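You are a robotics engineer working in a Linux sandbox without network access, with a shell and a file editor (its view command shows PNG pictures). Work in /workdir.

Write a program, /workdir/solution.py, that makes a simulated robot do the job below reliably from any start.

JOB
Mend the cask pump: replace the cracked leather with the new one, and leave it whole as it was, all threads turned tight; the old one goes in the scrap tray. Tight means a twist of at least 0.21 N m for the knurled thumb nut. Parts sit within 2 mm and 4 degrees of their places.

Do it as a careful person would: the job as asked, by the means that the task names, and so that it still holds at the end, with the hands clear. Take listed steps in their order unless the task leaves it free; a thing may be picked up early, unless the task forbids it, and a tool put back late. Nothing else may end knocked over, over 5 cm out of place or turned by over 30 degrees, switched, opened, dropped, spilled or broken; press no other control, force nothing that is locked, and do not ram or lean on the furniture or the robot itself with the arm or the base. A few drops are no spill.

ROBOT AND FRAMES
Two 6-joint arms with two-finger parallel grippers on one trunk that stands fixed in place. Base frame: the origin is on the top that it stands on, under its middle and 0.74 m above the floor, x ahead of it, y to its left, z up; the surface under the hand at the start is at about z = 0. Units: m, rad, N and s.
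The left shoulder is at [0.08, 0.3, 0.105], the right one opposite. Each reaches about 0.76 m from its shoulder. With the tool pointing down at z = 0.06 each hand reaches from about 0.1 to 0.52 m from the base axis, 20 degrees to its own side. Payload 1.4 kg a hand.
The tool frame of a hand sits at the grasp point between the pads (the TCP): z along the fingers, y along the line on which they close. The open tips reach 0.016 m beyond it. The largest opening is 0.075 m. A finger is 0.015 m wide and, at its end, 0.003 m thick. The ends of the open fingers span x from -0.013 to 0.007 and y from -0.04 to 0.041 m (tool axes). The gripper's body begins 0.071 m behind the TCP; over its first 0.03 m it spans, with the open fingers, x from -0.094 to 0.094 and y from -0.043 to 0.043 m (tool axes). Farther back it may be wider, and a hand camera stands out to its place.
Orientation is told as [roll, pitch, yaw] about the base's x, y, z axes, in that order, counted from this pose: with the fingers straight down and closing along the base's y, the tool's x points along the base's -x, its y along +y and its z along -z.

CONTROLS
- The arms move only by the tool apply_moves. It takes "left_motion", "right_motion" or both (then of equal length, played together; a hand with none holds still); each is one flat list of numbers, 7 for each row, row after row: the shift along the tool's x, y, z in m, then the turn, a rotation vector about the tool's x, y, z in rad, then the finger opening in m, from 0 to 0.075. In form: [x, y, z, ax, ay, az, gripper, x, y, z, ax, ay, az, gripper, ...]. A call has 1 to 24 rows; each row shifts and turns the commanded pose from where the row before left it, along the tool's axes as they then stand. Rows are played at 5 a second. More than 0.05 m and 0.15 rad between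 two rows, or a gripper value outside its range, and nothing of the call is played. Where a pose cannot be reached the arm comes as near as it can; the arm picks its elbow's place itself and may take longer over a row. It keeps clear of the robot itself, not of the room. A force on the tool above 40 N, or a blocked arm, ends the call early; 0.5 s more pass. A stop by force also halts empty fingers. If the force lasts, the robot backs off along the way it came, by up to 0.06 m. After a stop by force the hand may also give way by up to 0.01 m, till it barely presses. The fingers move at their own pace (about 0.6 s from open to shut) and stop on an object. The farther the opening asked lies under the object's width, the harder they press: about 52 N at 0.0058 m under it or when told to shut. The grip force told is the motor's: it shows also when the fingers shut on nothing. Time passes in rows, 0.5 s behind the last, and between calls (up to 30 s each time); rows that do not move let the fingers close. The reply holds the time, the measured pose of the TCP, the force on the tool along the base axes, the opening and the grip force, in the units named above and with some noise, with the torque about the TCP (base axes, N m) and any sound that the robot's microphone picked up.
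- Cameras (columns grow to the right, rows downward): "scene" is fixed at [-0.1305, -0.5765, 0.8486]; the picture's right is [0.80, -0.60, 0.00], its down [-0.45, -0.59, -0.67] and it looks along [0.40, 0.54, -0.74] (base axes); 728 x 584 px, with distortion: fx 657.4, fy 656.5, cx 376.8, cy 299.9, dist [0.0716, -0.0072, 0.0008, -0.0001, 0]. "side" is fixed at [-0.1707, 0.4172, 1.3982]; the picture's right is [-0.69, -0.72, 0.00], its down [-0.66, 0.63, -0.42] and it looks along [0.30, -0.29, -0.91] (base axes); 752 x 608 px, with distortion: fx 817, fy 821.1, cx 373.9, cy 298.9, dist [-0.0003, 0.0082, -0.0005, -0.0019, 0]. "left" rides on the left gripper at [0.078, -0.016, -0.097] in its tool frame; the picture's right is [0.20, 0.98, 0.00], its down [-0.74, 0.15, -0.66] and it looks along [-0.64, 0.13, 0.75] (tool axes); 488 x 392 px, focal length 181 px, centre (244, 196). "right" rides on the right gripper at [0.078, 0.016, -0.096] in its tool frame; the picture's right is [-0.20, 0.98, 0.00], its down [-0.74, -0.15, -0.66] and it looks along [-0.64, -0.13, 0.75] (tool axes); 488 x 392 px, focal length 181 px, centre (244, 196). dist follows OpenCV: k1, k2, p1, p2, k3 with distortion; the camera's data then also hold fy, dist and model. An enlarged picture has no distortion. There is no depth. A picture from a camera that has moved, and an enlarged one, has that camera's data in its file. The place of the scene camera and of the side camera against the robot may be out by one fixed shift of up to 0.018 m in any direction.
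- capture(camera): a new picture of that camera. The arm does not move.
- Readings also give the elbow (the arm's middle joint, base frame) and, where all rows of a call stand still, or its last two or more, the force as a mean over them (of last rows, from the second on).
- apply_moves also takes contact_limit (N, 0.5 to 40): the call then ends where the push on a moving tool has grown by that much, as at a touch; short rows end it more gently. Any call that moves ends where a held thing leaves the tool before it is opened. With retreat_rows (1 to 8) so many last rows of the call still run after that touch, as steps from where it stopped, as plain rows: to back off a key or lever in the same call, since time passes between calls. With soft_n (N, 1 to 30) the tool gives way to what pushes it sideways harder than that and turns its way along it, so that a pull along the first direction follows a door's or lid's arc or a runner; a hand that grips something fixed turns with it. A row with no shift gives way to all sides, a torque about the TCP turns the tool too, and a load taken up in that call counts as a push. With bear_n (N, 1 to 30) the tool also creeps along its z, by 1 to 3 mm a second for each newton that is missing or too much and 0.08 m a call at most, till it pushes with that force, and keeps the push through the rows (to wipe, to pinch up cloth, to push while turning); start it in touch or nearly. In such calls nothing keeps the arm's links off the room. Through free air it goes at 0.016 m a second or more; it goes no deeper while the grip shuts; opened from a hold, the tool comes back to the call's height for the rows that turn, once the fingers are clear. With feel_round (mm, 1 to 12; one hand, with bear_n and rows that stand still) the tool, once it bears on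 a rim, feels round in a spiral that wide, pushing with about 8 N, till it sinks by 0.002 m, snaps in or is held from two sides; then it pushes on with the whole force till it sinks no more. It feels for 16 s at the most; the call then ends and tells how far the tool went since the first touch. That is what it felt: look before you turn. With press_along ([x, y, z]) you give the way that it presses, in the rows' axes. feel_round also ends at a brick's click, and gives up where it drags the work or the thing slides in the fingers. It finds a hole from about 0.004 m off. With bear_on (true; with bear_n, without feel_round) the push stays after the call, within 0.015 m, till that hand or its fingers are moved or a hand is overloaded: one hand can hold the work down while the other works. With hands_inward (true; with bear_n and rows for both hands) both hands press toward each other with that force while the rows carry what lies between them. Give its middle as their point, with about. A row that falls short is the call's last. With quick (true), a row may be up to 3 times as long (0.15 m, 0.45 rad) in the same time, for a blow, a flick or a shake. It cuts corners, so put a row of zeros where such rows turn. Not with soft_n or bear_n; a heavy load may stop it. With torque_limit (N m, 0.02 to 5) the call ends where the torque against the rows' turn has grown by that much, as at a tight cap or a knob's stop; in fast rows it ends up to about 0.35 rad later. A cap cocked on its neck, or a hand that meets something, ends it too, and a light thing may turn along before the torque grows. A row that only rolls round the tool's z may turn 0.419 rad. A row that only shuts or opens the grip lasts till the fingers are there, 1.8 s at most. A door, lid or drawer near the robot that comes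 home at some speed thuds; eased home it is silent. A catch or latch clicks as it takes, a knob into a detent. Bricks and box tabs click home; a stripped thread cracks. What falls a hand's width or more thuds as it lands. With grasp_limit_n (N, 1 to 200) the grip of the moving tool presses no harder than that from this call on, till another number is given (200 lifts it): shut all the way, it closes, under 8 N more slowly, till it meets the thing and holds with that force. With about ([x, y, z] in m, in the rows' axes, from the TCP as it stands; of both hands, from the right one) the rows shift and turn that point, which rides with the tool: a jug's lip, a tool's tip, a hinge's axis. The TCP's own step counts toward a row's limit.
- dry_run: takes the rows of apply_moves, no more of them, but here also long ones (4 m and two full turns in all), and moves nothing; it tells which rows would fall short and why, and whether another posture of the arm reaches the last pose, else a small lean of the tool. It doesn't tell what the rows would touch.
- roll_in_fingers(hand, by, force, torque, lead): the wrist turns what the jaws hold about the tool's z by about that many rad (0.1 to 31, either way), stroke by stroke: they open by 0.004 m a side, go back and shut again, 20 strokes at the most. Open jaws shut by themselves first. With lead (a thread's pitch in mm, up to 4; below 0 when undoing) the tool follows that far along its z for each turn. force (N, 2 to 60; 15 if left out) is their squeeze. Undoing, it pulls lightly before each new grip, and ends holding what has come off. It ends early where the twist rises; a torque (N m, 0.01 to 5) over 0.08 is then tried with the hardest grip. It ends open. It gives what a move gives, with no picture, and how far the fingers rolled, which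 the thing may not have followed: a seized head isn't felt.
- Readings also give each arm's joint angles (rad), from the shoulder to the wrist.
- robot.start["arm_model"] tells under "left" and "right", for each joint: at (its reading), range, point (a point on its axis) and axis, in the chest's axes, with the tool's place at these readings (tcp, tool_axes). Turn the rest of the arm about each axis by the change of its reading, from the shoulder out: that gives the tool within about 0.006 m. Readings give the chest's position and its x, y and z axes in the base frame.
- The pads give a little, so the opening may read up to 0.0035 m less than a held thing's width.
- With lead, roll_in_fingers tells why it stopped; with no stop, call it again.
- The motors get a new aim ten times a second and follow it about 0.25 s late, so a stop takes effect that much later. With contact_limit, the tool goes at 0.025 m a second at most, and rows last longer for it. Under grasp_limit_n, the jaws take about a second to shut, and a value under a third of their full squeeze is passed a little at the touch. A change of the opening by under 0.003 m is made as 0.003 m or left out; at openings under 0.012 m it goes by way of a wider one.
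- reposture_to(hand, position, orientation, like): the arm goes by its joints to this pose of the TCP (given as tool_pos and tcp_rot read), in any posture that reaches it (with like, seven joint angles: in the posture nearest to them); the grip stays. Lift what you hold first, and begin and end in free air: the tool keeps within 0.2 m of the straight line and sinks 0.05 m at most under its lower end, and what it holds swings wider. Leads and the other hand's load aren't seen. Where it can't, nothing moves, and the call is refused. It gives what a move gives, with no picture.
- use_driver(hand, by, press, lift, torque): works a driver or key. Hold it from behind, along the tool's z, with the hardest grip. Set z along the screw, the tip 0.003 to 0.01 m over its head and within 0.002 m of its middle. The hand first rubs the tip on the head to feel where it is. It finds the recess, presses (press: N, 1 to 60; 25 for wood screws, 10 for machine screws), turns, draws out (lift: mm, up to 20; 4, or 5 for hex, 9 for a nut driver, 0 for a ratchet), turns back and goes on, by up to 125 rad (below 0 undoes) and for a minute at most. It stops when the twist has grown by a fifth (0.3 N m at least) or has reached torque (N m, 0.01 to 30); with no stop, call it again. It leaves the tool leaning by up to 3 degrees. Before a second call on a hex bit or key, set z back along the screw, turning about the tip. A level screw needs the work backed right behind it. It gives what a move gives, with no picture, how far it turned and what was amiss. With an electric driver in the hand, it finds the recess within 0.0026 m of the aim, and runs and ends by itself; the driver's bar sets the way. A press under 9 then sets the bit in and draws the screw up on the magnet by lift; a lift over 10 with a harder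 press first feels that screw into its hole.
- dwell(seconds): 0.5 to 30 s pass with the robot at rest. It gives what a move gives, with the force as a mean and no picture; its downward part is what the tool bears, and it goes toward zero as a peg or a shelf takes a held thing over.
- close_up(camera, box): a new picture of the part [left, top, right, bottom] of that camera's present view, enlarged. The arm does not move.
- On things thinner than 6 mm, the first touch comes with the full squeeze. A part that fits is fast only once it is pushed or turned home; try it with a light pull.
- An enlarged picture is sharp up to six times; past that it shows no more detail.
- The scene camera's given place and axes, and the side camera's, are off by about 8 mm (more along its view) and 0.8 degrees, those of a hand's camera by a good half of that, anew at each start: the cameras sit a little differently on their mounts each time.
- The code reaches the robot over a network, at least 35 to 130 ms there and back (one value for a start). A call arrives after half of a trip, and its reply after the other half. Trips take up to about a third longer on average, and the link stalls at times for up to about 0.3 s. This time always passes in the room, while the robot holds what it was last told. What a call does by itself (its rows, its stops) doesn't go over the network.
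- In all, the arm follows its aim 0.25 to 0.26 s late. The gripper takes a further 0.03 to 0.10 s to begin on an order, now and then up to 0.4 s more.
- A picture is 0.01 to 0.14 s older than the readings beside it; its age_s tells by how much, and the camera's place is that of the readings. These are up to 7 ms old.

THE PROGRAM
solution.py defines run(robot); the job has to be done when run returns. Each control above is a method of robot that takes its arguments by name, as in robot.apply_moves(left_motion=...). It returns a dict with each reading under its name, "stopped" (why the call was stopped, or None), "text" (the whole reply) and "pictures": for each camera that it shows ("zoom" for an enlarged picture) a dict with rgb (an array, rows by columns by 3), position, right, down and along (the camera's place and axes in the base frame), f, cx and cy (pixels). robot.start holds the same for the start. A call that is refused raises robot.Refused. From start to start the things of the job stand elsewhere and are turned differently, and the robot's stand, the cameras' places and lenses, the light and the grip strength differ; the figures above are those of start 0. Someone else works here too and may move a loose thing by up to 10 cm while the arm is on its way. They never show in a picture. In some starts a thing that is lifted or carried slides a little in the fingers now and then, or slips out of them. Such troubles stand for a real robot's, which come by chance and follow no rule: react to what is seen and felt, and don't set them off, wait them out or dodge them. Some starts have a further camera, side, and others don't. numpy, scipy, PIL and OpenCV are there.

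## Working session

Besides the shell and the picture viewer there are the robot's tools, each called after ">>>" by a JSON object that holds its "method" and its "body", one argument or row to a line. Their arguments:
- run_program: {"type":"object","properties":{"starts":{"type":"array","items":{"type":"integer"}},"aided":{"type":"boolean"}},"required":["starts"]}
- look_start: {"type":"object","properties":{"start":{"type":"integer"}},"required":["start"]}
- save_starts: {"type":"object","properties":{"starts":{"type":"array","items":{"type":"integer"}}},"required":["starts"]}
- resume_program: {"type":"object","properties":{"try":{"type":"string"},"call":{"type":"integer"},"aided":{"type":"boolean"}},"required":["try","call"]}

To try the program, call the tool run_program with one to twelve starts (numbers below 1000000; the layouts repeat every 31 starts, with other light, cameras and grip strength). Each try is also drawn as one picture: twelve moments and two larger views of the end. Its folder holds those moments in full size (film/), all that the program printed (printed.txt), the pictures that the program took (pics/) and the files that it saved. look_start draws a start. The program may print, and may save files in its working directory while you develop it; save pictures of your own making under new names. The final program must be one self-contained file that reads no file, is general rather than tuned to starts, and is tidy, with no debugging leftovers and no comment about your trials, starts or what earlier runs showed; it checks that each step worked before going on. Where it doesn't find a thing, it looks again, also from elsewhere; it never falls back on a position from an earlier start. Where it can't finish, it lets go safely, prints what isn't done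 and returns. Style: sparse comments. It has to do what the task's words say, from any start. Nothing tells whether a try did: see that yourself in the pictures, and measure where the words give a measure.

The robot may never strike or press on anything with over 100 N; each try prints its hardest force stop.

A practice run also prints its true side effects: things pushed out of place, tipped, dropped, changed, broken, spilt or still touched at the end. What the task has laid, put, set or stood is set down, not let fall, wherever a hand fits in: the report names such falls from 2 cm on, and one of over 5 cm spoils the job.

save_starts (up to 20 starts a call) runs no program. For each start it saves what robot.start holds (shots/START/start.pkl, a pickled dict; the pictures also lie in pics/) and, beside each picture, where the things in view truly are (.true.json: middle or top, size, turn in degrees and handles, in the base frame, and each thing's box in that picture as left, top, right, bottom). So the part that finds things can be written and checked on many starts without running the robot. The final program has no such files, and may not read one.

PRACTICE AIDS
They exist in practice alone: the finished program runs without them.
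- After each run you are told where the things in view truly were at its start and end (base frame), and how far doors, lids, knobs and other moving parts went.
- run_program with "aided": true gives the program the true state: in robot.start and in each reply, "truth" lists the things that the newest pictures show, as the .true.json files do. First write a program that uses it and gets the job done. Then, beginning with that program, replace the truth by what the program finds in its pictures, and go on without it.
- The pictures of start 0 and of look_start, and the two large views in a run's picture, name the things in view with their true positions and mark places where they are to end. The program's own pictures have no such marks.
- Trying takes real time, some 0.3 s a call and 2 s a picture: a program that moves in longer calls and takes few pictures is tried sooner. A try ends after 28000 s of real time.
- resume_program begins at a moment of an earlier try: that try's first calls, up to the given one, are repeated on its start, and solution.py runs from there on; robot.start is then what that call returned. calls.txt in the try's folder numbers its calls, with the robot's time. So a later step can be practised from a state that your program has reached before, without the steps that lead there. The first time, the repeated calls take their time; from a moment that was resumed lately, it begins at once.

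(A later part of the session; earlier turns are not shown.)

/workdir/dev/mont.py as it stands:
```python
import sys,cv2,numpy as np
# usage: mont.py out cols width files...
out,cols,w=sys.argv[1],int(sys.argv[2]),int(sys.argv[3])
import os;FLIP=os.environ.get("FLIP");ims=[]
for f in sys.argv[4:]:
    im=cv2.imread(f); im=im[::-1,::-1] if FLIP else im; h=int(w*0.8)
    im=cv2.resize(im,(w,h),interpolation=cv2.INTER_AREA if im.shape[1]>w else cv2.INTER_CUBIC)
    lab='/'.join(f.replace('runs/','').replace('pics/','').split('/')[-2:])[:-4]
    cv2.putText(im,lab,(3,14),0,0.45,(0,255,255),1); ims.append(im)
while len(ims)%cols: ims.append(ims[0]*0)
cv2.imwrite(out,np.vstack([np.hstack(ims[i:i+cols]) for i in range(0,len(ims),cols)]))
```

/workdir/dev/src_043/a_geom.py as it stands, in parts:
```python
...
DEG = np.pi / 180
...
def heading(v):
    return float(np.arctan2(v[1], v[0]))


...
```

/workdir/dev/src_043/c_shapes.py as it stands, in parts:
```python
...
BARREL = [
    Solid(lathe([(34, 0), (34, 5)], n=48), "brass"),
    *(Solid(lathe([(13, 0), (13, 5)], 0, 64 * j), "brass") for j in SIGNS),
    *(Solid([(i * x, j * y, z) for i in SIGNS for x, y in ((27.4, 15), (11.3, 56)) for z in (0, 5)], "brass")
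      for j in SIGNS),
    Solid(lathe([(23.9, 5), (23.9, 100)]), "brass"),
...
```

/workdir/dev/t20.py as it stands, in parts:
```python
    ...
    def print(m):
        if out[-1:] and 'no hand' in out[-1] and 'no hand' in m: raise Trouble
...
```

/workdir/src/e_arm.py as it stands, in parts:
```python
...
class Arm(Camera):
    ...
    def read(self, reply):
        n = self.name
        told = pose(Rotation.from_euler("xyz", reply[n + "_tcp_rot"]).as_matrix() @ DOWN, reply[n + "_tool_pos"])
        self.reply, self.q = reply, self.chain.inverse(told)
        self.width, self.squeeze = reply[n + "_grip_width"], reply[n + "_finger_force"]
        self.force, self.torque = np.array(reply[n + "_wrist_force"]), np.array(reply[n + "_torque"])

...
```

```bash
cd /workdir && for s in 26 24 23 28 17; do ls runs/047_start$s/match* | tail -40 | head -3; done; sed -n 290,320p runs/047_start26/log.txt | cut -c1-150; cat dev/harness.py
```

```text
runs/047_start26/match1392.jpg
runs/047_start26/match1394.jpg
runs/047_start26/match1396.jpg
runs/047_start24/match1369.jpg
runs/047_start24/match1374.jpg
runs/047_start24/match1375.jpg
runs/047_start23/match1250.jpg
runs/047_start23/match1251.jpg
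runs/047_start23/match1252.jpg
runs/047_start28/match1408.jpg
runs/047_start28/match1410.jpg
runs/047_start28/match1411.jpg
runs/047_start17/match1445.jpg
runs/047_start17/match1446.jpg
runs/047_start17/match1448.jpg
[1021 1554s] TROUBLE the barrel was dropped ['persist:1947', 'go:2090']
[1029 1563s] match barrel from [-424.6   10.7 1082.4] q0.35 at [ 124.9 -130.3   33.9] lean 91 yaw 132  err[1.  1.9 0.4] true tilt 91
[1030 1563s] match barrel from [-424.6   10.7 1082.4] q0.38 at [ 123.8 -131.2   34.5] lean 91 yaw 130  err[-0.1  1.   0.9] true tilt 91
[1032 1563s] match barrel from [-543.6 -572.6  708.8] q0.29 at [ 119.1 -137.5   34.5] lean 91 yaw 144  err[3.3 4.2 0.9] true tilt 91
[1033 1563s] match barrel from [-543.6 -572.6  708.8] q0.20 at [-136.5   28.1   30.7] lean 63 yaw 131  err[-241.8  193.2    0.3] true tilt 91
[1035 1563s] match barrel from [-424.6   10.7 1082.4] q0.38 at [ 125.  -130.6   33.8] lean 91 yaw 131  err[0.7 1.2 0.2] true tilt 91
[1036 1563s] match barrel from [-424.6   10.7 1082.4] q0.30 at [119.9 328.   71.8] lean 115 yaw 8  err[-65.7 443.3 -10.4] true tilt 91
[1038 1563s] match barrel from [-543.6 -572.6  708.8] q0.29 at [ 119.8 -137.1   33.9] lean 91 yaw 144  err[3.9 4.5 0.3] true tilt 91
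[1039 1563s] match barrel from [-543.6 -572.6  708.8] q0.29 at [164.7 243.6  31.2] lean 63 yaw -18  err[-61.  488.2   0.9] true tilt 91
[1040 1563s] match barrel from [-543.6 -572.6  708.8] q0.20 at [113.5 411.4  71.5] lean 115 yaw 169  err[-33.5 661.4 -10.7] true tilt 91
[1041 1563s] match barrel from [-543.6 -572.6  708.8] q0.28 at [ 119.2 -137.3   34.4] lean 91 yaw 144  err[3.4 4.3 0.8] true tilt 91
[1045 1711s] match barrel from [-232.1  124.3  236.5] q0.53 at [ 131.  -148.1   29.8] lean 63 yaw -71  err[-106.7   84.3   -0.5] true tilt 91
[1046 1711s] match barrel from [-232.6  124.7  235. ] q0.54 at [ 128.2 -146.9   31.5] lean 63 yaw -70  err[-109.8   85.1    1. ] true tilt 91
[1048 1711s] match barrel from [-424.6   10.7 1082.4] q0.37 at [ 125.  -130.5   33.8] lean 91 yaw 130  err[0.8 1.4 0.2] true tilt 91
[1049 1711s] match barrel from [-424.6   10.7 1082.4] q0.33 at [ 124.5 -130.1   34.6] lean 91 yaw 131  err[0.8 2.3 1. ] true tilt 91
[1051 1711s] match barrel from [-543.6 -572.6  708.8] q0.32 at [ 118.8 -137.8   34.6] lean 91 yaw 145  err[3.1 4.2 1. ] true tilt 91
[1052 1711s] match barrel from [-543.6 -572.6  708.8] q0.18 at [-132.4   29.3   30.9] lean 63 yaw 131  err[-237.7  194.8    0.5] true tilt 91
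[1054 1711s] match barrel from [-232.9  125.7  232.4] q0.58 at [ 131.9 -149.4   30.1] lean 63 yaw -70  err[-106.    82.7   -0.3] true tilt 91
[1055 1711s] match barrel from [-232.9  125.8  232.1] q0.57 at [ 129.4 -147.1   31.6] lean 63 yaw -71  err[-107.7   85.9    1.2] true tilt 91
[1056 1711s] match barrel from [-232.9  125.9  231.7] q0.57 at [ 129.3 -146.7   31.6] lean 63 yaw -71  err[-108.4   85.7    1.2] true tilt 91
[1057 1711s] match barrel from [-232.9  126.   231.5] q0.25 at [ 136.8 -153.4   29.4] lean 63 yaw 164  err[  8.7 -24.1  -1. ] true tilt 91
[1058 1711s] match barrel from [-232.9  126.   231.5] q0.36 at [ 86.  286.3  62.9] lean 106 yaw -139  err[-45.7 417.8 -18.6] true tilt 91
[1060 1711s] match barrel from [-424.6   10.7 1082.4] q0.36 at [ 125.2 -130.3   33.7] lean 91 yaw 131  err[1.  1.6 0.2] true tilt 91
[1062 1711s] match barrel from [-543.6 -572.6  708.8] q0.30 at [ 119.5 -137.4   33.9] lean 91 yaw 145  err[3.8 4.5 0.3] true tilt 91
[1063 1711s] match barrel from [-543.6 -572.6  708.8] q0.30 at [161.2 232.5  31.2] lean 63 yaw -23  err[-58.9 481.3   0.7] true tilt 91
[1064 1711s] match barrel from [-543.6 -572.6  708.8] q0.28 at [ 119.1 -137.5   34.4] lean 91 yaw 145  err[3.4 4.3 0.8] true tilt 91
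[1068 1927s] match barrel from [ 41.5 250.4 193.2] q0.39 at [ 113.7 -137.7   34.1] lean 91 yaw 142  err[-3.2  2.6  0.5] true tilt 91
[1069 1927s] match barrel from [ 42.3 250.2 194. ] q0.18 at [-84.1 223.9  71.3] lean 115 yaw 2  err[-277.6  340.5  -10.9] true tilt 91
[1071 1927s] match barrel from [-424.6   10.7 1082.4] q0.43 at [ 120.8 -135.6   33.9] lean 91 yaw 143  err[4.4 5.2 0.3] true tilt 91
[1072 1927s] match barrel from [-424.6   10.7 1082.4] q0.37 at [ 112.1 -129.5   34.6] lean 91 yaw 142  err[-4.4 11.3  1.1] true tilt 91
[1074 1927s] match barrel from [-543.6 -572.6  708.8] q0.32 at [ 118.8 -137.7   34.6] lean 91 yaw 145  err[3.1 4.2 1. ] true tilt 91
import pickle,base64,time,zlib,traceback
np.set_printoptions(precision=1,suppress=True,linewidth=190)
class Spy:
    def __init__(s,r): s.r=r;s.n=0;s.truth={};s.start=r.start;s.Refused=r.Refused;s.t=0
    def __getattr__(s,k):
        def f(**kw):
            s.n+=1;o=getattr(s.r,k)(**kw);s.t=o.get('t',s.t)
            if k in('capture','close_up'): s.truth=o.get('truth',[])
            else:
                x=[l for l in o['text'].split('\n') if not l.startswith(('left','right','chest','t:','stop'))]
                if x and k=='apply_moves': log('TEXT',x)
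            return o
        return f
LOGF=[]
def log(*a):
    if not LOGF: LOGF.append(open('log.txt','w'))
    print(f'[{SPY.n} {SPY.t:.0f}s]',*a,file=LOGF[0],flush=True)
def vs_truth(t,P):
    if not SPY.truth or JOB.C is None or P is None or JOB.base.T is None: return ''
    V=np.vstack([x.points for x in t.solids]);c=apply(P,(V.min(0)+V.max(0))/2)
    tr=[x for x in SPY.truth if t.name in x['name'] and 'centre' in x]
    if not tr: return ''
    x=min(tr,key=lambda x:norm(x['centre']-JOB.C-c));return f" err{(c+JOB.C-x['centre'])*1000} true tilt {x['tilt']}"
def overlay(name,line,hits,flip=True):
    im=cv2.resize(line.picture.rgb[...,::-1],None,fx=1.5,fy=1.5)
    for uv,h in zip(line.uv,hits): cv2.circle(im,tuple(((uv+.5)*1.5).astype(int).tolist()),1,(0,255,0) if h else (0,0,255),-1)
    cv2.imwrite(f'{name}{SPY.n:04d}.jpg',im[::-1,::-1] if im.shape[1]<800 else im,[cv2.IMWRITE_JPEG_QUALITY,80])
def log_look(arm,fit,doubts,seen):
    s=''
    for k,t in enumerate(doubts):
        P=inv(fit.scene[0][1])@fit.scene[k+1][1]
        s+=f' | {t.name} q{fit.quality(k+1):.2f}/{(fit.line.thing==k+1).sum()} d{fit.x[18+6*k:24+6*k]*1000} at{P[:3,3]*1000} lean {lean(P)/DEG:.1f}'+vs_truth(t,P)
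    log('look',arm.name[0],'OK' if seen else 'FAIL',f'q{fit.quality():.2f}/{(fit.line.thing==0).sum()}',gap(arm.tool(),arm.tool(arm.error+fit.x[:18]))[:3]*1000,s)
    if not seen or 'sight' not in [f.name for f in traceback.extract_stack()] or SPY.n%10==0: overlay('fit',fit.line,fit.hits)
def log_match(picture,camera,thing,best):
    q,T=best
    if T is None: return log('match',thing.name,'none')
    log('match',thing.name,'from',camera[:3,3]*1000,f'q{q:.2f} at',T[:3,3]*1000,f'lean {lean(T)/DEG:.0f} yaw {heading(T[:3,0])/DEG:.0f}',vs_truth(thing,T))
    l=Outline(picture,[(thing.solids,inv(camera)@T),*JOB.scene(camera,thing)],1);o,g=l.measure(2);overlay('match',l,(abs(o)<1.3)&(g>.2))
def log_leaflet(j):
    T=inv(j.mast.T)@j.leaflet.T;log('leaflet',round(j.votes.max(),2),T[:2,3]*1000,round(heading(T[:3,0])/DEG),[(t["centre"], t["yaw"] + 90) for t in SPY.start.get("truth", []) if t["name"] == "leaflet"])
def log_trouble(e): log('TROUBLE',e,[f'{f.name}:{f.lineno}' for f in traceback.extract_tb(e.__traceback__)])
def state(job):
    T=[(t.T,t.hand and t.hand.name,t.width) for t in job.things]
    A=[{k:v for k,v in vars(a).items() if k not in('robot','chain','wide','reply','partner','held','before')}|dict(before=a.before and dict(rgb=cv2.imencode('.png',a.before.rgb)[1],f=a.before.f,cx=a.before.centre[0]+.5,cy=a.before.centre[1]+.5,right=a.before.told[:3,0],down=a.before.told[:3,1],along=a.before.told[:3,2],position=a.before.told[:3,3])) for a in job.arms+job.cameras]
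    H=[{**{k:v for k,v in vars(t).items() if k not in('job','nut','arm')},'arm':t.arm and t.arm.name} for t in job.threads]
    S={k:v for k,v in SPY.start.items() if k!='pictures'};S['pictures']={k:{**v,'rgb':np.zeros_like(v['rgb'])} for k,v in SPY.start['pictures'].items()}
    return dict(T=T,A=A,H=H,S=S,n=SPY.n,C=job.C)
def run(robot):
    global SPY,JOB
    SPY=Spy(robot);first=0
    if RESUME:
        first,st=RESUME[0],pickle.loads(zlib.decompress(base64.b64decode(RESUME[1])));SPY.start=st['S'];SPY.n=st['n']
        JOB=job=Job(SPY);job.C=st['C'];arms={a.name:a for a in job.arms}
        for a,d in zip(job.arms+job.cameras,st['A']): vars(a).update(d)
        for a in job.cameras: a.before=Picture({**a.before,'rgb':cv2.imdecode(a.before['rgb'],1)})
        for t,d in zip(job.threads,st['H']): vars(t).update(d);t.arm=arms.get(t.arm);t.nut.errand=any_way_round(t.stud),[t.arm],[t.tilt]
        for t,(T,h,w) in zip(job.things,st['T']): t.T,t.hand,t.width,t.parked=T,arms.get(h),w,T is not None and T[2,3]<.003
    else:
        JOB=job=Job(SPY);job.C=None
        for t in SPY.start.get('truth',[]):
            if t['name']=='pump barrel': job.C=(np.array(t['centre'])+[.018,0,0])*[1,1,0]
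    try:
        for k,step in enumerate(job.steps()):
            if k<first: continue
            if k>LAST: break
            log('STEP',k,step.__name__,f'cpu {time.process_time():.0f}');k or job.look_round();job.persist(step)
            open(f'state{k+1}.pkl','wb').write(zlib.compress(pickle.dumps(state(job))))
        log('ALL DONE');print('ALL DONE')
    except Exception as e:
        log_trouble(e);print('GAVE UP',repr(e));job.give_up()
_follow=Arm.follow
def spy_follow(s,path,rest=1,push=0.0,**o):
    q0=s.q.copy();r=_follow(s,path,rest,push,**o)
    if r and rest:
        with open('lags.txt','a') as f: print(repr((SPY.n,s.name,[x.name for x in traceback.extract_stack()[-4:-1]],s.payload,s.rows_played,*[np.round(v,5).tolist() for v in (q0,s.q,s.aim,path[-1]-s.error[6:12],path[max(-3,-len(path))]-s.error[6:12],*s.drag(s.q,push))])),file=f)
    return r
Arm.follow=spy_follow
```

```bash
cd /workdir && for s in 24 23 28 17; do echo == $s; grep -A8 "DROP" runs/047_start$s/log.txt | tail -7 | cut -c1-150; done; python dev/mont.py /tmp/m.png 3 520 runs/047_start26/match1030.jpg runs/047_start26/match1032.jpg runs/047_start26/match1054.jpg runs/047_start26/match1068.jpg runs/047_start26/match1071.jpg runs/047_start26/match1057.jpg
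```

```text
== 24
[1032 1524s] match barrel from [-551.4 -547.1  757.9] q0.31 at [201.6  52.9  31.1] lean 63 yaw -37  err[ 170.1 -402.     0.7] true tilt 91
[1034 1524s] match barrel from [-248.6  313.7 1033.5] q0.57 at [ 73.7 498.4  63.2] lean 106 yaw -119  err[  4.6   6.  -18.2] true tilt 91
[1035 1524s] match barrel from [-248.6  313.7 1033.5] q0.57 at [ 73.8 498.4  62.9] lean 106 yaw -119  err[  4.7   6.  -18.5] true tilt 91
[1037 1524s] match barrel from [-551.4 -547.1  757.9] q0.56 at [ 78.7 502.3  34.9] lean 91 yaw -15  err[-1.4 -5.3  1.2] true tilt 91
[1038 1524s] match barrel from [-551.4 -547.1  757.9] q0.60 at [ 79.1 503.5  34.5] lean 91 yaw -15  err[-1.1 -4.8  0.9] true tilt 91
[1039 1524s] match barrel from [-551.4 -547.1  757.9] q0.55 at [ 82.  510.5  30.6] lean 91 yaw -13  err[ 1.4  0.9 -3.1] true tilt 91
[1040 1524s] match barrel from [-551.4 -547.1  757.9] q0.30 at [200.2  48.8  31.7] lean 63 yaw -112  err[ 180.  -402.9    1.3] true tilt 91
== 23
[884 1342s] look r OK q0.97/167 [ 0.  -0.3  0.2] 
[885 1342s] match barrel from [-227.9 -109.1  241.4] q0.07 at [ 0.7 -0.1 90.8] lean 0 yaw 7  err[-255.3   18.2  116.7] true tilt 91
[886 1342s] match barrel from [-227.9 -109.1  241.4] q0.18 at [ 23.8 -14.6  97.2] lean 20 yaw 10  err[-251.3   18.   114.7] true tilt 91
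[890 1348s] match barrel from [-374.8 -333.4 1344.7] q0.38 at [165.9 -42.1  34.7] lean 91 yaw -164  err[-0.7  4.9  1.1] true tilt 91
[892 1348s] match barrel from [-523.3  412.5  868.1] q0.46 at [166.6 -48.3  34.1] lean 91 yaw -155  err[-3.   5.5  0.4] true tilt 91
[894 1348s] match barrel from [-374.8 -333.4 1344.7] q0.35 at [166.  -42.1  34.4] lean 91 yaw -164  err[-0.6  4.9  0.8] true tilt 91
[896 1348s] match barrel from [-523.3  412.5  868.1] q0.44 at [167.  -48.8  34. ] lean 91 yaw -156  err[-2.8  5.6  0.2] true tilt 91
== 28
[1047 1454s] match barrel from [-365.5  776.9  669.7] q0.59 at [-183.  -105.6   31.3] lean 63 yaw -33  err[-0.6  6.   3.9] true tilt 78
[1049 1454s] match barrel from [-706.6 -578.5  659.8] q0.35 at [-172.5  -72.4   29.5] lean 63 yaw -20  err[11.9 22.2  2. ] true tilt 78
[1050 1454s] match barrel from [-706.6 -578.5  659.8] q0.40 at [-173.3  -73.3   30.4] lean 63 yaw -20  err[11.1 21.4  2.9] true tilt 78
[1051 1454s] match barrel from [-706.6 -578.5  659.8] q0.39 at [-174.   -73.5   31.2] lean 63 yaw -20  err[10.5 20.9  3.8] true tilt 78
[1053 1454s] match barrel from [-365.5  776.9  669.7] q0.56 at [-183.  -106.3   30.7] lean 63 yaw -32  err[-0.6  4.6  3.2] true tilt 78
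[1054 1454s] match barrel from [-365.5  776.9  669.7] q0.26 at [222.5 146.   31. ] lean 63 yaw 83  err[432.3 199.8   3.7] true tilt 78
[1056 1454s] match barrel from [-706.6 -578.5  659.8] q0.34 at [-172.5  -72.5   29.4] lean 63 yaw -20  err[11.9 22.2  2. ] true tilt 78
== 17
[1083 1561s] match barrel from [-396.9   51.1 1073.9] q0.35 at [166.2 133.4  34.1] lean 91 yaw -79  err[329.2  16.2   0.4] true tilt 91
[1085 1561s] match barrel from [-288.9 -509.1  920.6] q0.33 at [-153.3  259.2   33.3] lean 91 yaw 63  err[-8.  -1.8 -0.4] true tilt 91
[1086 1561s] match barrel from [-288.9 -509.1  920.6] q0.20 at [  21.8 -108.9   57.6] lean 91 yaw -89  err[ 198.7 -224.6   24. ] true tilt 91
[1087 1561s] match barrel from [-288.9 -509.1  920.6] q0.27 at [119.8 225.5  31.2] lean 63 yaw -130  err[369.9  56.1   0.8] true tilt 91
[1089 1561s] match barrel from [-396.9   51.1 1073.9] q0.41 at [-158.3  263.1   63.3] lean 106 yaw 170  err[  5.7   1.1 -18.2] true tilt 91
[1090 1561s] match barrel from [-396.9   51.1 1073.9] q0.34 at [166.  133.2  34.1] lean 91 yaw -80  err[329.4  16.2   0.4] true tilt 91
[1092 1561s] match barrel from [-288.9 -509.1  920.6] q0.35 at [-153.7  258.1   34.4] lean 91 yaw 65  err[-8.2 -3.   0.7] true tilt 91
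```

View /tmp/m.png

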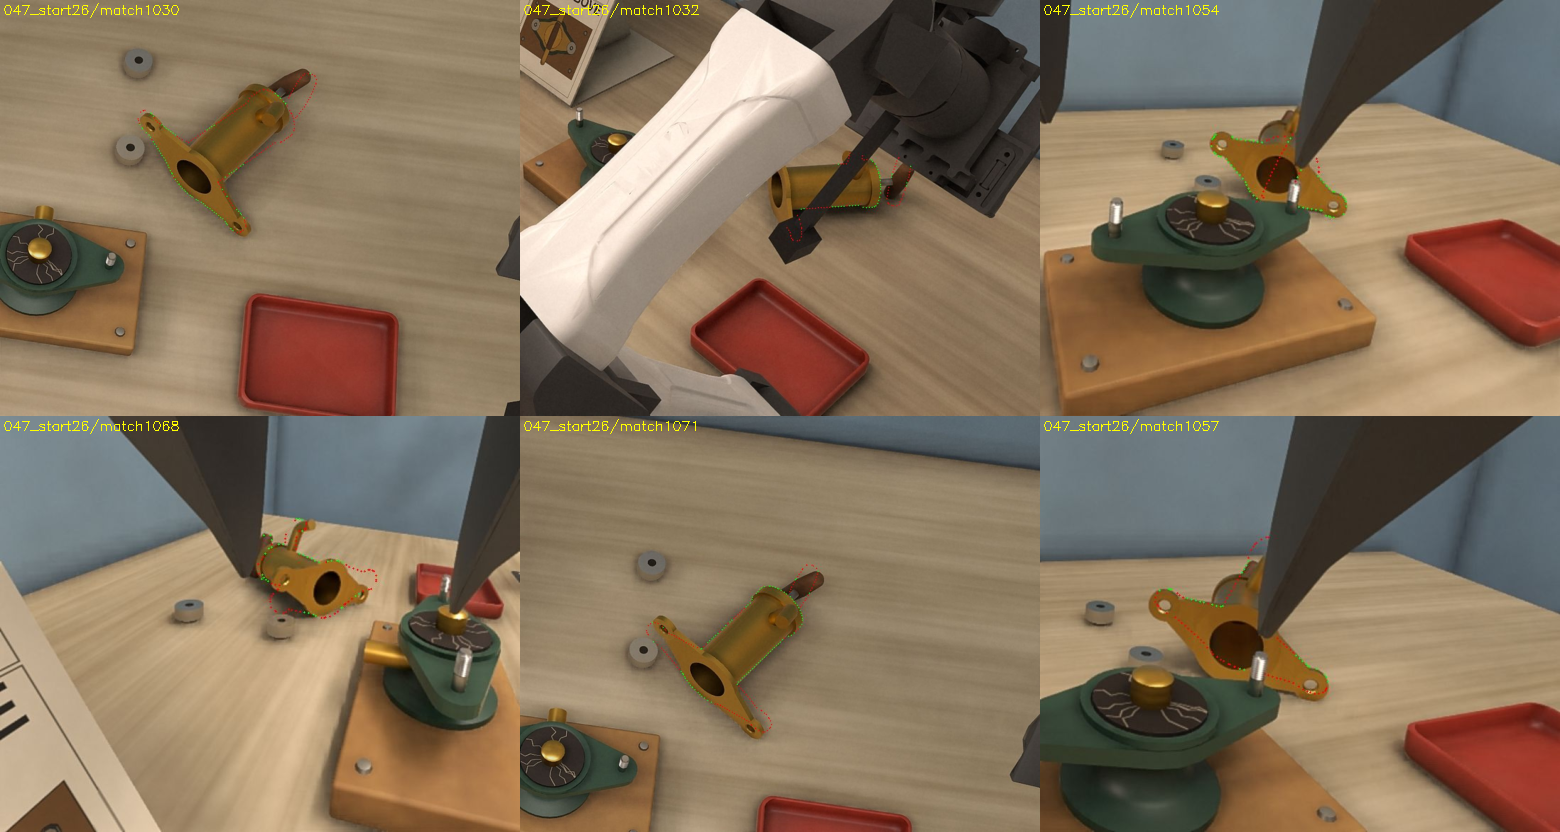

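```bash
cd /workdir && cat dev/lib.py && cat dev/t39.py && sed -n 95,247p src/b_vision.py
```

```text
import glob,json,pickle,time,sys
for f in sorted(glob.glob('src/[a-z]_*.py')): exec(compile(open(f).read(),f,'exec'))
_s=open('dev/pm.py').read();exec(_s[_s.index('def draw'):_s.index('FG=dict')])
np.set_printoptions(precision=1,suppress=True,linewidth=190)
log=lambda *a:None
log_leaflet=log_look=log_match=log_trouble=log
class Fake:
    def __init__(s,n):
        s.start=pickle.load(open(f'shots/{n}/start.pkl','rb'));s.tr={}
        for f in glob.glob(f'shots/{n}/pics/*.true.json'):
            for t in json.load(open(f))['things']: s.tr[t['name']]=t
        s.C=(np.array(s.tr['pump barrel']['centre'])+[.018,0,0])*[1,1,0]
    def capture(s,camera): return dict(pictures=s.start['pictures'])
    def close_up(s,camera,box):
        d=s.start['pictures'][camera];p=Picture(d);k=min(2.5,p.size[0]/(box[2]-box[0]))
        rgb=cv2.resize(p.rgb[box[1]:box[3],box[0]:box[2]],None,fx=k,fy=k,interpolation=cv2.INTER_CUBIC)
        return dict(pictures=dict(zoom={**d,'rgb':rgb,'dist':None,'f':d['f']*k,'cx':(d['cx']-box[0])*k,'cy':(d['cy']-box[1])*k}))
import zlib
def load(run,k):
    st=pickle.loads(zlib.decompress(open(f'runs/{run}/state{k}.pkl','rb').read()))
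    class R: start=st['S']
    job=Job(R);arms={a.name:a for a in job.arms}
    for a,d in zip(job.arms+job.cameras,st['A']): vars(a).update(d)
    for t,d in zip(job.threads,st['H']): vars(t).update(d);t.arm=arms.get(t.arm)
    for t,(T,h,w) in zip(job.things,st['T']): t.T,t.hand,t.width=T,arms.get(h),w
    return job

def pics(d):
    import os
    F=sorted(glob.glob(d+'/pics/*.png'),key=lambda f:int(os.path.basename(f).split('_')[0]))
    N=[int(l.split()[0]) for l in open(d+'/calls.txt') if 'capture' in l or 'close_up' in l]
    return list(zip(N,[f[:-3]+'json' for f in F[len(F)-len(N):]]))
def getpic(f):
    j=json.load(open(f));return Picture({**j,'rgb':cv2.imread(f[:-4]+'png')[...,::-1].copy()})
# righting plans for fallen things: t39 name seed [layouts]
exec(open('dev/t34.py').read().split('def one')[0])
NAME,SEED=sys.argv[1],int(sys.argv[2])
def one(s):
    global log
    rng=np.random.default_rng(s+1000*SEED);j,r=world(s,rng);t=j.nuts[0] if NAME=='nut' else getattr(j,NAME);out=[];t0=time.time()
    def log(*a): out.append(' '.join(str(x) for x in a[2:]))
    for n,T in zip(j.nuts,STUDS): n.T=T@shift(0,T[1,3]*2)
    for n in j.nuts: n.T=shift(*next(j.free_points(n,0)))
    home=next(j.free_points(j.barrel,.13))
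    if t is not j.barrel: j.barrel.T=shift(*home);home=t.T[:3,3]
    while True:
        a,b=t.rests[rng.integers(1,len(t.rests))]
        T=t.settled(shift(*home*rng.uniform(.3,1)+rng.normal(size=3)*.05)@spin(rng.uniform(0,7))@pose(rot([0,a*DEG,0]))@spin(-b*DEG)@shift(*-t.middle(np.eye(4))))
        P=np.c_[apply(T,t.points),np.zeros(len(t.points))]
        if all(distance(P,o.solids,o.pose(),.1)>.002 for o in j.known(t)): break
    t.T=T;p0=t.middle()
    def pick(arm,t,grasp): t.T,t.hand=inv(grasp),arm
    def put(t,place): t.T,t.hand=t.settled(place),None
    j.pick,j.put,j.lift=pick,put,lambda t:None;res='LOOP'
    try:
        for k in range(4):
            j.turn_up(t)
            if t.upright(): res=f'ok{k+1}';break
    except Trouble as e: res='FAIL '+__import__('traceback').extract_tb(e.__traceback__)[-1].name
    return f"{s} {res} {time.time()-t0:.0f}s {a},{b} {(p0+r.C)[:2]*1000} {heading(T[:3,2])/DEG:.0f} | "+'; '.join(out)
with Pool() as p:
    for o in p.imap(one,[int(a) for a in sys.argv[3:]] or range(31)): print(o,flush=True)
            far = np.minimum(far, t)
    return far, look


class Outline:
    """Points on the visible borders between colours of a scene's first `count` things."""

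    def __init__(self, picture, scene, count, spacing=4.0):
        parts = [np.zeros((0, 12))]
        for k, (solids, T) in enumerate(scene[:count]):
            eye = inv(T)[:3, 3]
            for j, solid in enumerate(solids):
                if solid.traced:
                    points = self.trace(picture, solid, T, eye, spacing)
                    parts.append(np.c_[points, np.tile([k, j, solid.look], (len(points), 1)), np.zeros(len(points))])
        rows = np.vstack(parts)
        X, normal = rows[:, :3], rows[:, 3:5]
        uv, own = picture.project(X), rows[:, 10].astype(int)
        probes = np.vstack([uv + d * normal for d in (-2, -0.3, 0.3, 2)])
        far, look = (a.reshape(4, -1) for a in cast(scene, picture.rays(probes)))
        distance = np.linalg.norm(X, axis=1)
        slack = distance / picture.f * 1.5
        keep = (STUFF[look[0]] == STUFF[own]) & (look[1] == own) & (look[2] != own) & (look[3] == look[2])
        keep &= (far[2] > distance - slack) & (far[1] > distance - 0.01)
        self.rows = rows[keep]
        self.picture, self.X, self.uv, self.normal = picture, X[keep], uv[keep], normal[keep]
        self.thing, self.solid = rows[keep, 8].astype(int), rows[keep, 9].astype(int)
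        self.inner, self.outer = own[keep], look[2][keep]
        step = TINTS[self.outer] - TINTS[self.inner]
        self.step = step / np.square(step).sum(1, keepdims=True)
        self.pale = np.isin([self.inner, self.outer], PALE).any(0)
        self.pale &= self.inner != LOOKS.index("hole")

    @staticmethod
    def trace(picture, solid, T, eye, spacing):
        V = apply(T, solid.points)
        ends = solid.rim(eye)
        ends = ends[(V[ends, 2] > 0.01).all(1)]
        uv = picture.project(V)
        along = uv[ends[:, 1]] - uv[ends[:, 0]]
        length = np.linalg.norm(along, axis=1) + 1e-9
        total = np.cumsum(length)
        if not len(total):
            return np.zeros((0, 8))
        at = np.arange(spacing / 2, min(total[-1], 20000), min(spacing, max(total[-1] / 16, 1)))
        e = np.searchsorted(total, at)
        t = 1 - (total[e] - at) / length[e]
        A, B = V[ends[e, 0]], V[ends[e, 1]]
        t = t * A[:, 2] / (t * A[:, 2] + (1 - t) * B[:, 2])
        X = A + t[:, None] * (B - A)
        plane = np.cross(A, B)
        normal = -plane[:, :2] * np.sign(plane @ V.mean(0))[:, None]
        normal /= np.linalg.norm(normal, axis=1, keepdims=True) + 1e-15
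        return np.c_[X, normal, ends[e], t][picture.shows(picture.project(X))]

    def flow(self, twists):
        """How the points move in the picture with each unknown; twists: thing x unknown x 6."""
        w = twists[self.thing]
        dX = w[..., :3] + np.cross(w[..., 3:], self.X[:, None])
        X = self.X[:, None]
        return self.picture.f * (dX[..., :2] - X[..., :2] / X[..., 2:] * dX[..., 2:]) / X[..., 2:]

    def measure(self, reach):
        """Offset along each normal to the best matching border, and how well it matches."""
        if not len(self.uv):
            return np.zeros(0), np.zeros(0)
        k = np.arange(-reach - 3, reach + 3.1, 0.5)
        line = self.uv[:, None] + k[:, None] * self.normal[:, None]
        side = self.normal[:, None, ::-1] * [1, -1]
        rgb = sum(sample(self.picture.smooth, line + s * side) for s in (-1.2, 0, 1.2)) / 3
        tints = tint(rgb)
        change = tints[:, 8:] - tints[:, :-8]
        match = np.where(self.pale[:, None], np.linalg.norm(change, axis=2) / ANY_BORDER - 0.1,
                         np.einsum("nkc,nc->nk", change, self.step))
        sharp = np.linalg.norm(rgb[:, 2:] - rgb[:, :-2], axis=2)
        before, here, after, k = sharp[:, 2:-4], sharp[:, 3:-3], sharp[:, 4:-2], k[4:-4]
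        score = np.clip(match, 0, 0.8) + 0.1 * np.clip(match, 0, 2)
        score *= (here >= before) & (here >= after)
        best = (score * np.exp(-0.5 * (k / (reach + 1)) ** 2)).argmax(1)
        at = np.arange(len(best)), best
        fine = 0.25 * (after - before)[at] / np.maximum((2 * here - before - after)[at], 1e-6)
        return k[best] + np.clip(fine, -0.5, 0.5), np.clip((score[at] - 0.1) / 0.4, 0, 1)


def twists_of(build, x, count):
    here = [T for _, T in build(x)[:count]]
    out = np.zeros((count, len(x), 6))
    for i, dx in enumerate(np.eye(len(x)) * 1e-5):
        for k, (_, T) in enumerate(build(x + dx)[:count]):
            out[k, i] = gap(np.eye(4), T @ inv(here[k])) / 1e-5
    return out


def search(picture, build, prior, count):
    """Rough fit: draws guesses from the prior and narrows in on those whose outline lies on borders."""
    rng = np.random.default_rng(0)
    x = np.zeros(len(prior))
    line = Outline(picture, build(x), count)
    if len(line.uv) < 12:
        return x
    some = rng.permutation(len(line.uv))[:200]
    flow = line.flow(twists_of(build, x, count))[some]
    normal, step = line.normal[some].astype(np.float32), line.step[some].astype(np.float32)
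    root = np.linalg.cholesky(prior)
    flow = np.einsum("nic,ij->njc", flow, root)
    gram = np.einsum("nic,njc->ij", flow, flow) / len(some)
    flow = flow.transpose(1, 0, 2).reshape(len(x), -1)
    guesses = rng.normal(size=(2000, len(x))) * 1.2
    blur = np.clip(np.sqrt(np.trace(gram)) / 6, 1.2, 6)
    for _ in range(5):
        soft = cv2.GaussianBlur(picture.tints, (0, 0), blur)
        uv = line.uv[some] + (guesses @ flow).reshape(len(guesses), -1, 2)
        change = sum(sample(cv2.Sobel(soft, -1, 1 - a, a, scale=blur * 2.5 / 8), uv) * normal[:, a, None] for a in (0, 1))
        match = np.where(line.pale[some], np.sqrt(np.einsum("gnc,gnc->gn", change, change)) / ANY_BORDER,
                         np.einsum("gnc,nc->gn", change, step))
        score = np.clip(match, -0.1, 0.6).mean(1) - 0.001 * np.square(guesses).sum(1)
        best = guesses[np.argsort(-score)[:30]]
        jitter = np.linalg.cholesky(np.linalg.inv(gram / blur ** 2 + 3 * np.eye(len(x))))
        guesses = np.vstack([best, np.repeat(best, 20, 0) + rng.normal(size=(600, len(x))) @ jitter.T * 0.7])
        blur = max(blur * 0.7, 1.0)
    return root @ best[0]


class Fit:
    """Finds x so that the scene build(x) lies on the picture; x is near 0 with covariance `prior`."""

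    def __init__(self, picture, build, prior, count=1, rough=True):
        x = search(picture, build, prior, count) if rough else np.zeros(len(prior))
        firm = np.linalg.inv(prior)
        for reach in (7, 4, 2.5, 2):
            self.scene = build(x)
            line = Outline(picture, self.scene, count)
            offset, good = line.measure(reach)
            J = np.einsum("nic,nc->ni", line.flow(twists_of(build, x, count)), line.normal)
            dx = np.zeros(len(x))
            for scale in np.geomspace(reach / 2, max(reach / 6, 0.5), 6):
                weight = good / (1 + ((offset - J @ dx) / scale) ** 2) / (2.0 + scale) ** 2
                self.information = J.T @ (J * weight[:, None])
                dx = np.linalg.solve(self.information + firm, J.T @ (weight * offset) - firm @ x)
            x = x + dx
        self.x, self.line, self.miss = x, line, offset - J @ dx
        self.cov = np.linalg.inv(self.information + firm)
        self.hits = (good > 0.2) & (np.abs(self.miss) < 1.3)
        self.scene = build(x)

    def quality(self, thing=0, least=20, faint=-1):
        """The share of a thing's outline that was found; borders of the colour `faint` are little missed."""
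        own = self.line.thing == thing
        excused = 0.7 * (own & ~self.hits & (self.line.inner == faint)).sum()
        return self.hits[own].sum() / max(own.sum(), least) / (1 - excused / max(own.sum(), 1))

    def worst(self):
        return min((self.quality(k) for k in np.flatnonzero(np.bincount(self.line.thing) > 20)), default=0.0)
```

```bash
cd /workdir && python dev/mont.py /tmp/m.png 3 520 runs/047_start28/match1047.jpg runs/047_start28/match1050.jpg runs/047_start24/match1034.jpg runs/047_start17/match1089.jpg runs/047_start23/match0890.jpg runs/047_start21/$(ls runs/047_start21 | grep match | tail -1)
```

```text
(no output)
```

View /tmp/m.png

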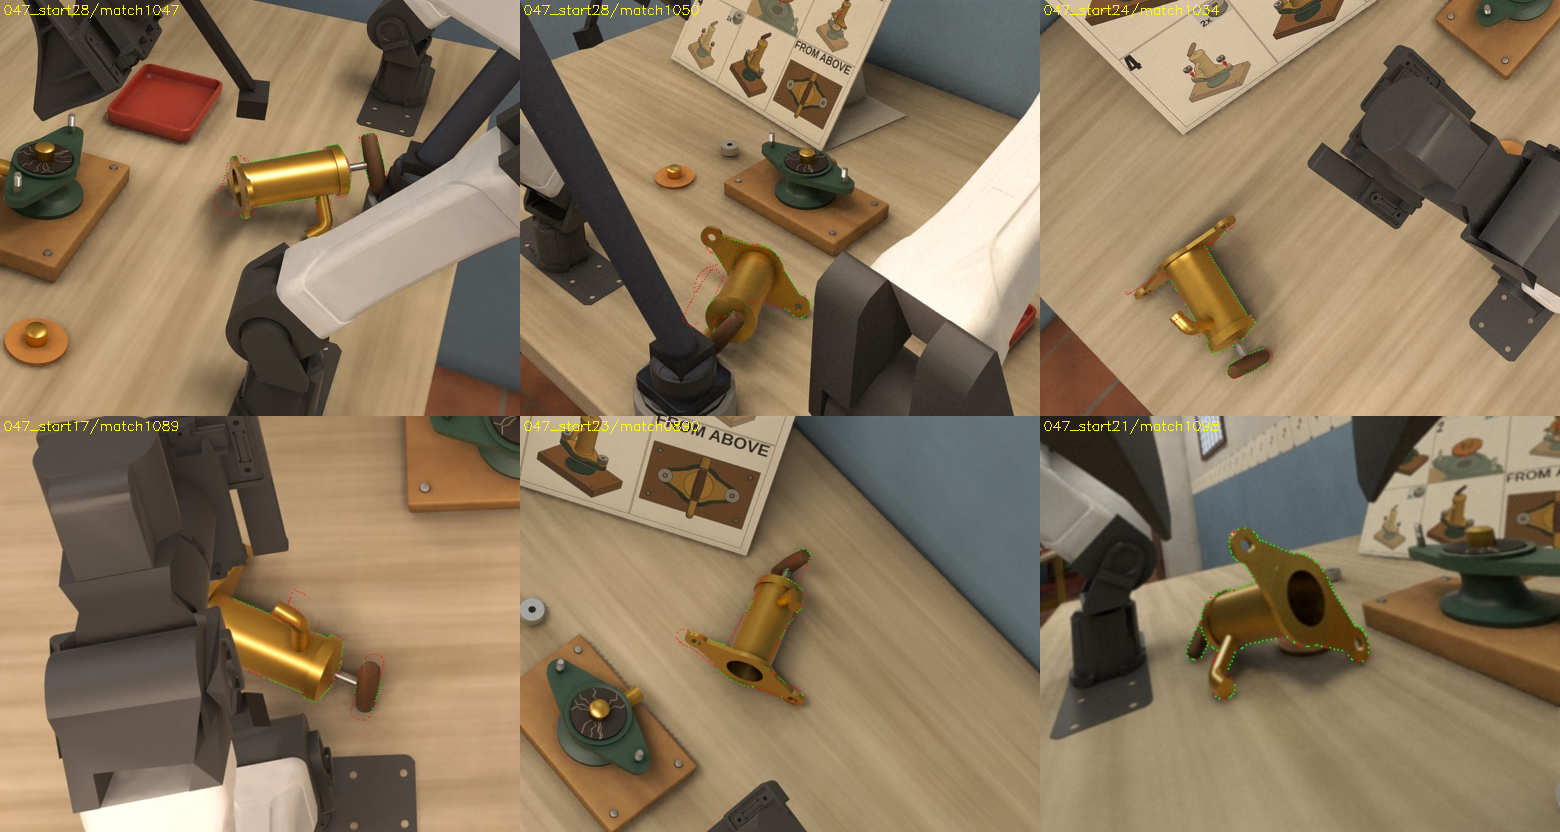

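```bash
cd /workdir && cat > /tmp/h.py <<'E'
exec(open('dev/lib.py').read())
from scipy.spatial import ConvexHull, Delaunay
P=np.vstack([s.points for s in BARREL])
h=ConvexHull(P)
for cz in (0.04,0.055,0.07):
    c=np.array([-0.003,0,cz]);out=[]
    for eq,s in zip(h.equations,h.simplices):
        n=eq[:3];d=-(n@c+eq[3]);p=c+d*n
        A=P[s];w=np.linalg.lstsq(np.vstack([A.T,np.ones(3)]),np.r_[p,1],rcond=None)[0]
        if w.min()>-0.02: out.append((round(np.degrees(np.arccos(-n[2]))),round(heading(n)/DEG),round(d*1000),round(w.min(),2)))
    print(cz,sorted(set(out)))
E
python /tmp/h.py | sed 's/np.float64//g'; sed -n 1,40p dev/t34.py
```

```text
0.04 [(0, 0, 40, (0.22)), (60, -176, 47, (0.13)), (60, 176, 47, (0.13)), (63, -161, 46, (0.06)), (63, 161, 46, (0.06)), (90, -140, 52, (0.22)), (90, 140, 52, (0.15)), (91, -19, 36, (0.0)), (91, -11, 36, (0.26)), (91, -4, 36, (0.13)), (91, 0, 36, (0.06)), (91, 4, 36, (0.13)), (91, 11, 36, (0.26)), (91, 19, 36, (0.0)), (106, -128, 50, (0.18)), (106, 128, 50, (0.18)), (115, -95, 54, (0.22)), (115, -85, 55, (0.05)), (115, 85, 55, (0.05)), (115, 95, 54, (0.22))]
0.055 [(0, 0, 55, (0.22)), (63, -161, 53, (0.13)), (63, 161, 53, (0.13)), (91, -19, 36, (0.01)), (91, -11, 36, (0.31)), (91, 0, 36, (0.06)), (91, 11, 36, (0.31)), (91, 19, 36, (0.01)), (106, -128, 46, (0.25)), (106, 128, 46, (0.25)), (115, -95, 48, (0.23)), (115, -85, 48, (0.03)), (115, 85, 48, (0.03)), (115, 95, 48, (0.23))]
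0.07 [(0, 0, 70, (0.22)), (63, -161, 60, (0.11)), (63, 161, 60, (0.11)), (91, -19, 36, (0.02)), (91, -11, 36, (0.24)), (91, 0, 35, (0.06)), (91, 11, 36, (0.24)), (91, 19, 36, (0.02)), (106, -128, 42, (0.16)), (106, 128, 42, (0.16)), (115, -95, 41, (0.21)), (115, -85, 42, (0.02)), (115, 85, 42, (0.02)), (115, 95, 41, (0.21))]
exec(open('dev/lib.py').read())
from multiprocessing import Pool
cv2.setNumThreads(1)
def world(s,rng):
    r=Fake(s);r.Refused=KeyError;j=Job(r);O=shift(*-r.C)
    for a in j.arms+j.cameras: a.origin=O
    def at(n,d=90): t=r.tr[n];return O@shift(*t['centre'][:2])@spin((t['yaw']+d)*DEG)
    j.mast.T=O;j.base.T=np.eye(4);j.barrel.T=j.barrel.homes[0];j.leaflet.T=at('leaflet');j.tray.T=at('scrap tray');j.new.T=at('new leather')
    for a in j.arms: a.q=a.aim=REST.copy();a.allows=lambda p:True
    return j,r
def one(s):
    rng=np.random.default_rng(s+1000);j,r=world(s,rng);out=[];t=j.nuts[0]
    for k in range(6):
        p0=np.array([rng.normal()*.04,rng.choice([-1,1])*rng.uniform(.06,.14),0]);a=heading(p0)+rng.normal()*1.2;d=rng.exponential(.11);le=90 if rng.uniform()<.2+d*2 else rng.choice([0,180,180])
        R=spin(a+np.pi/2+rng.normal()*.5)@pose(rot([0,le*DEG,0]));T=None
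        for x in np.arange(0,d+.2,.003):
            p=p0+rot(UP*a)[:,0]*x;fl=.024*(abs(p[0])<.058 and abs(p[1])<.098);U=t.touching(shift(*p)@R,fl);P=np.c_[apply(raised(U,.001),t.points),np.zeros(len(t.points))]
            free=all(distance(P,o.solids,o.pose(),.1)>.0005 for o in j.known(t)) and all(distance(P,FOOT[1:],shift(*b.foot()),.1)>0 for b in j.arms) and p[0]+r.C[0]<.7
            if free: T=U
            if T is not None and (x>d or not free and T[2,3]<.02): break
        if T is None: continue
        t.T=T
        try: j.any_takes(t);out.append('ok')
        except OutOfReach:
            j.barrel.missing=True;o=j.takes(t,T,j.arms,ANY_TILT);j.barrel.missing=False
            near=min(j.known(t),key=lambda o:distance(np.r_[t.middle(),.014][None],o.solids,o.pose(),1))
            out.append(f"{s} lean {le} at {t.middle()*1000} base {(t.middle()+r.C)[:2]*1000} {near.name} {distance(np.r_[t.middle(),.014][None],near.solids,near.pose(),1)*1000:.0f} w/o barrel {len(o)}")
    return out
if __name__=='__main__':
  with Pool() as p: O=sum(p.map(one,range(31)),[])
  print(O.count('ok'),len(O));print('\n'.join(o for o in O if o!='ok'))
```

```bash
cd /workdir && grep -n "leaflet\|STOP" runs/047_start23/log.txt | cut -c1-200 | head -20; grep -n "STEP" runs/047_start23/log.txt
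```

```text
6:[12 2s] leaflet 1.25 [510.7 208. ] 18 [([0.517, 0.219, 0.133], 19.0)]
7:[18 20s] leaflet 2.57 [520.2 211.1] 18 [([0.517, 0.219, 0.133], 19.0)]
10:[22 20s] leaflet 2.57 [520.2 211.1] 18 [([0.517, 0.219, 0.133], 19.0)]
211:[733 1093s] STOP right stopped in row 21 (right hand): the held thing left the tool; the commanded pose is now the measured one []
1:[0 0s] STEP 0 survey cpu 0
21:[50 50s] STEP 1 trials cpu 20
220:[750 1127s] STEP 2 take_off_nuts cpu 65
248:[832 1266s] STEP 3 take_off_barrel cpu 103
258:[861 1307s] STEP 4 drops cpu 106
522:[1316 4357s] STEP 5 stand_back cpu 2937
```

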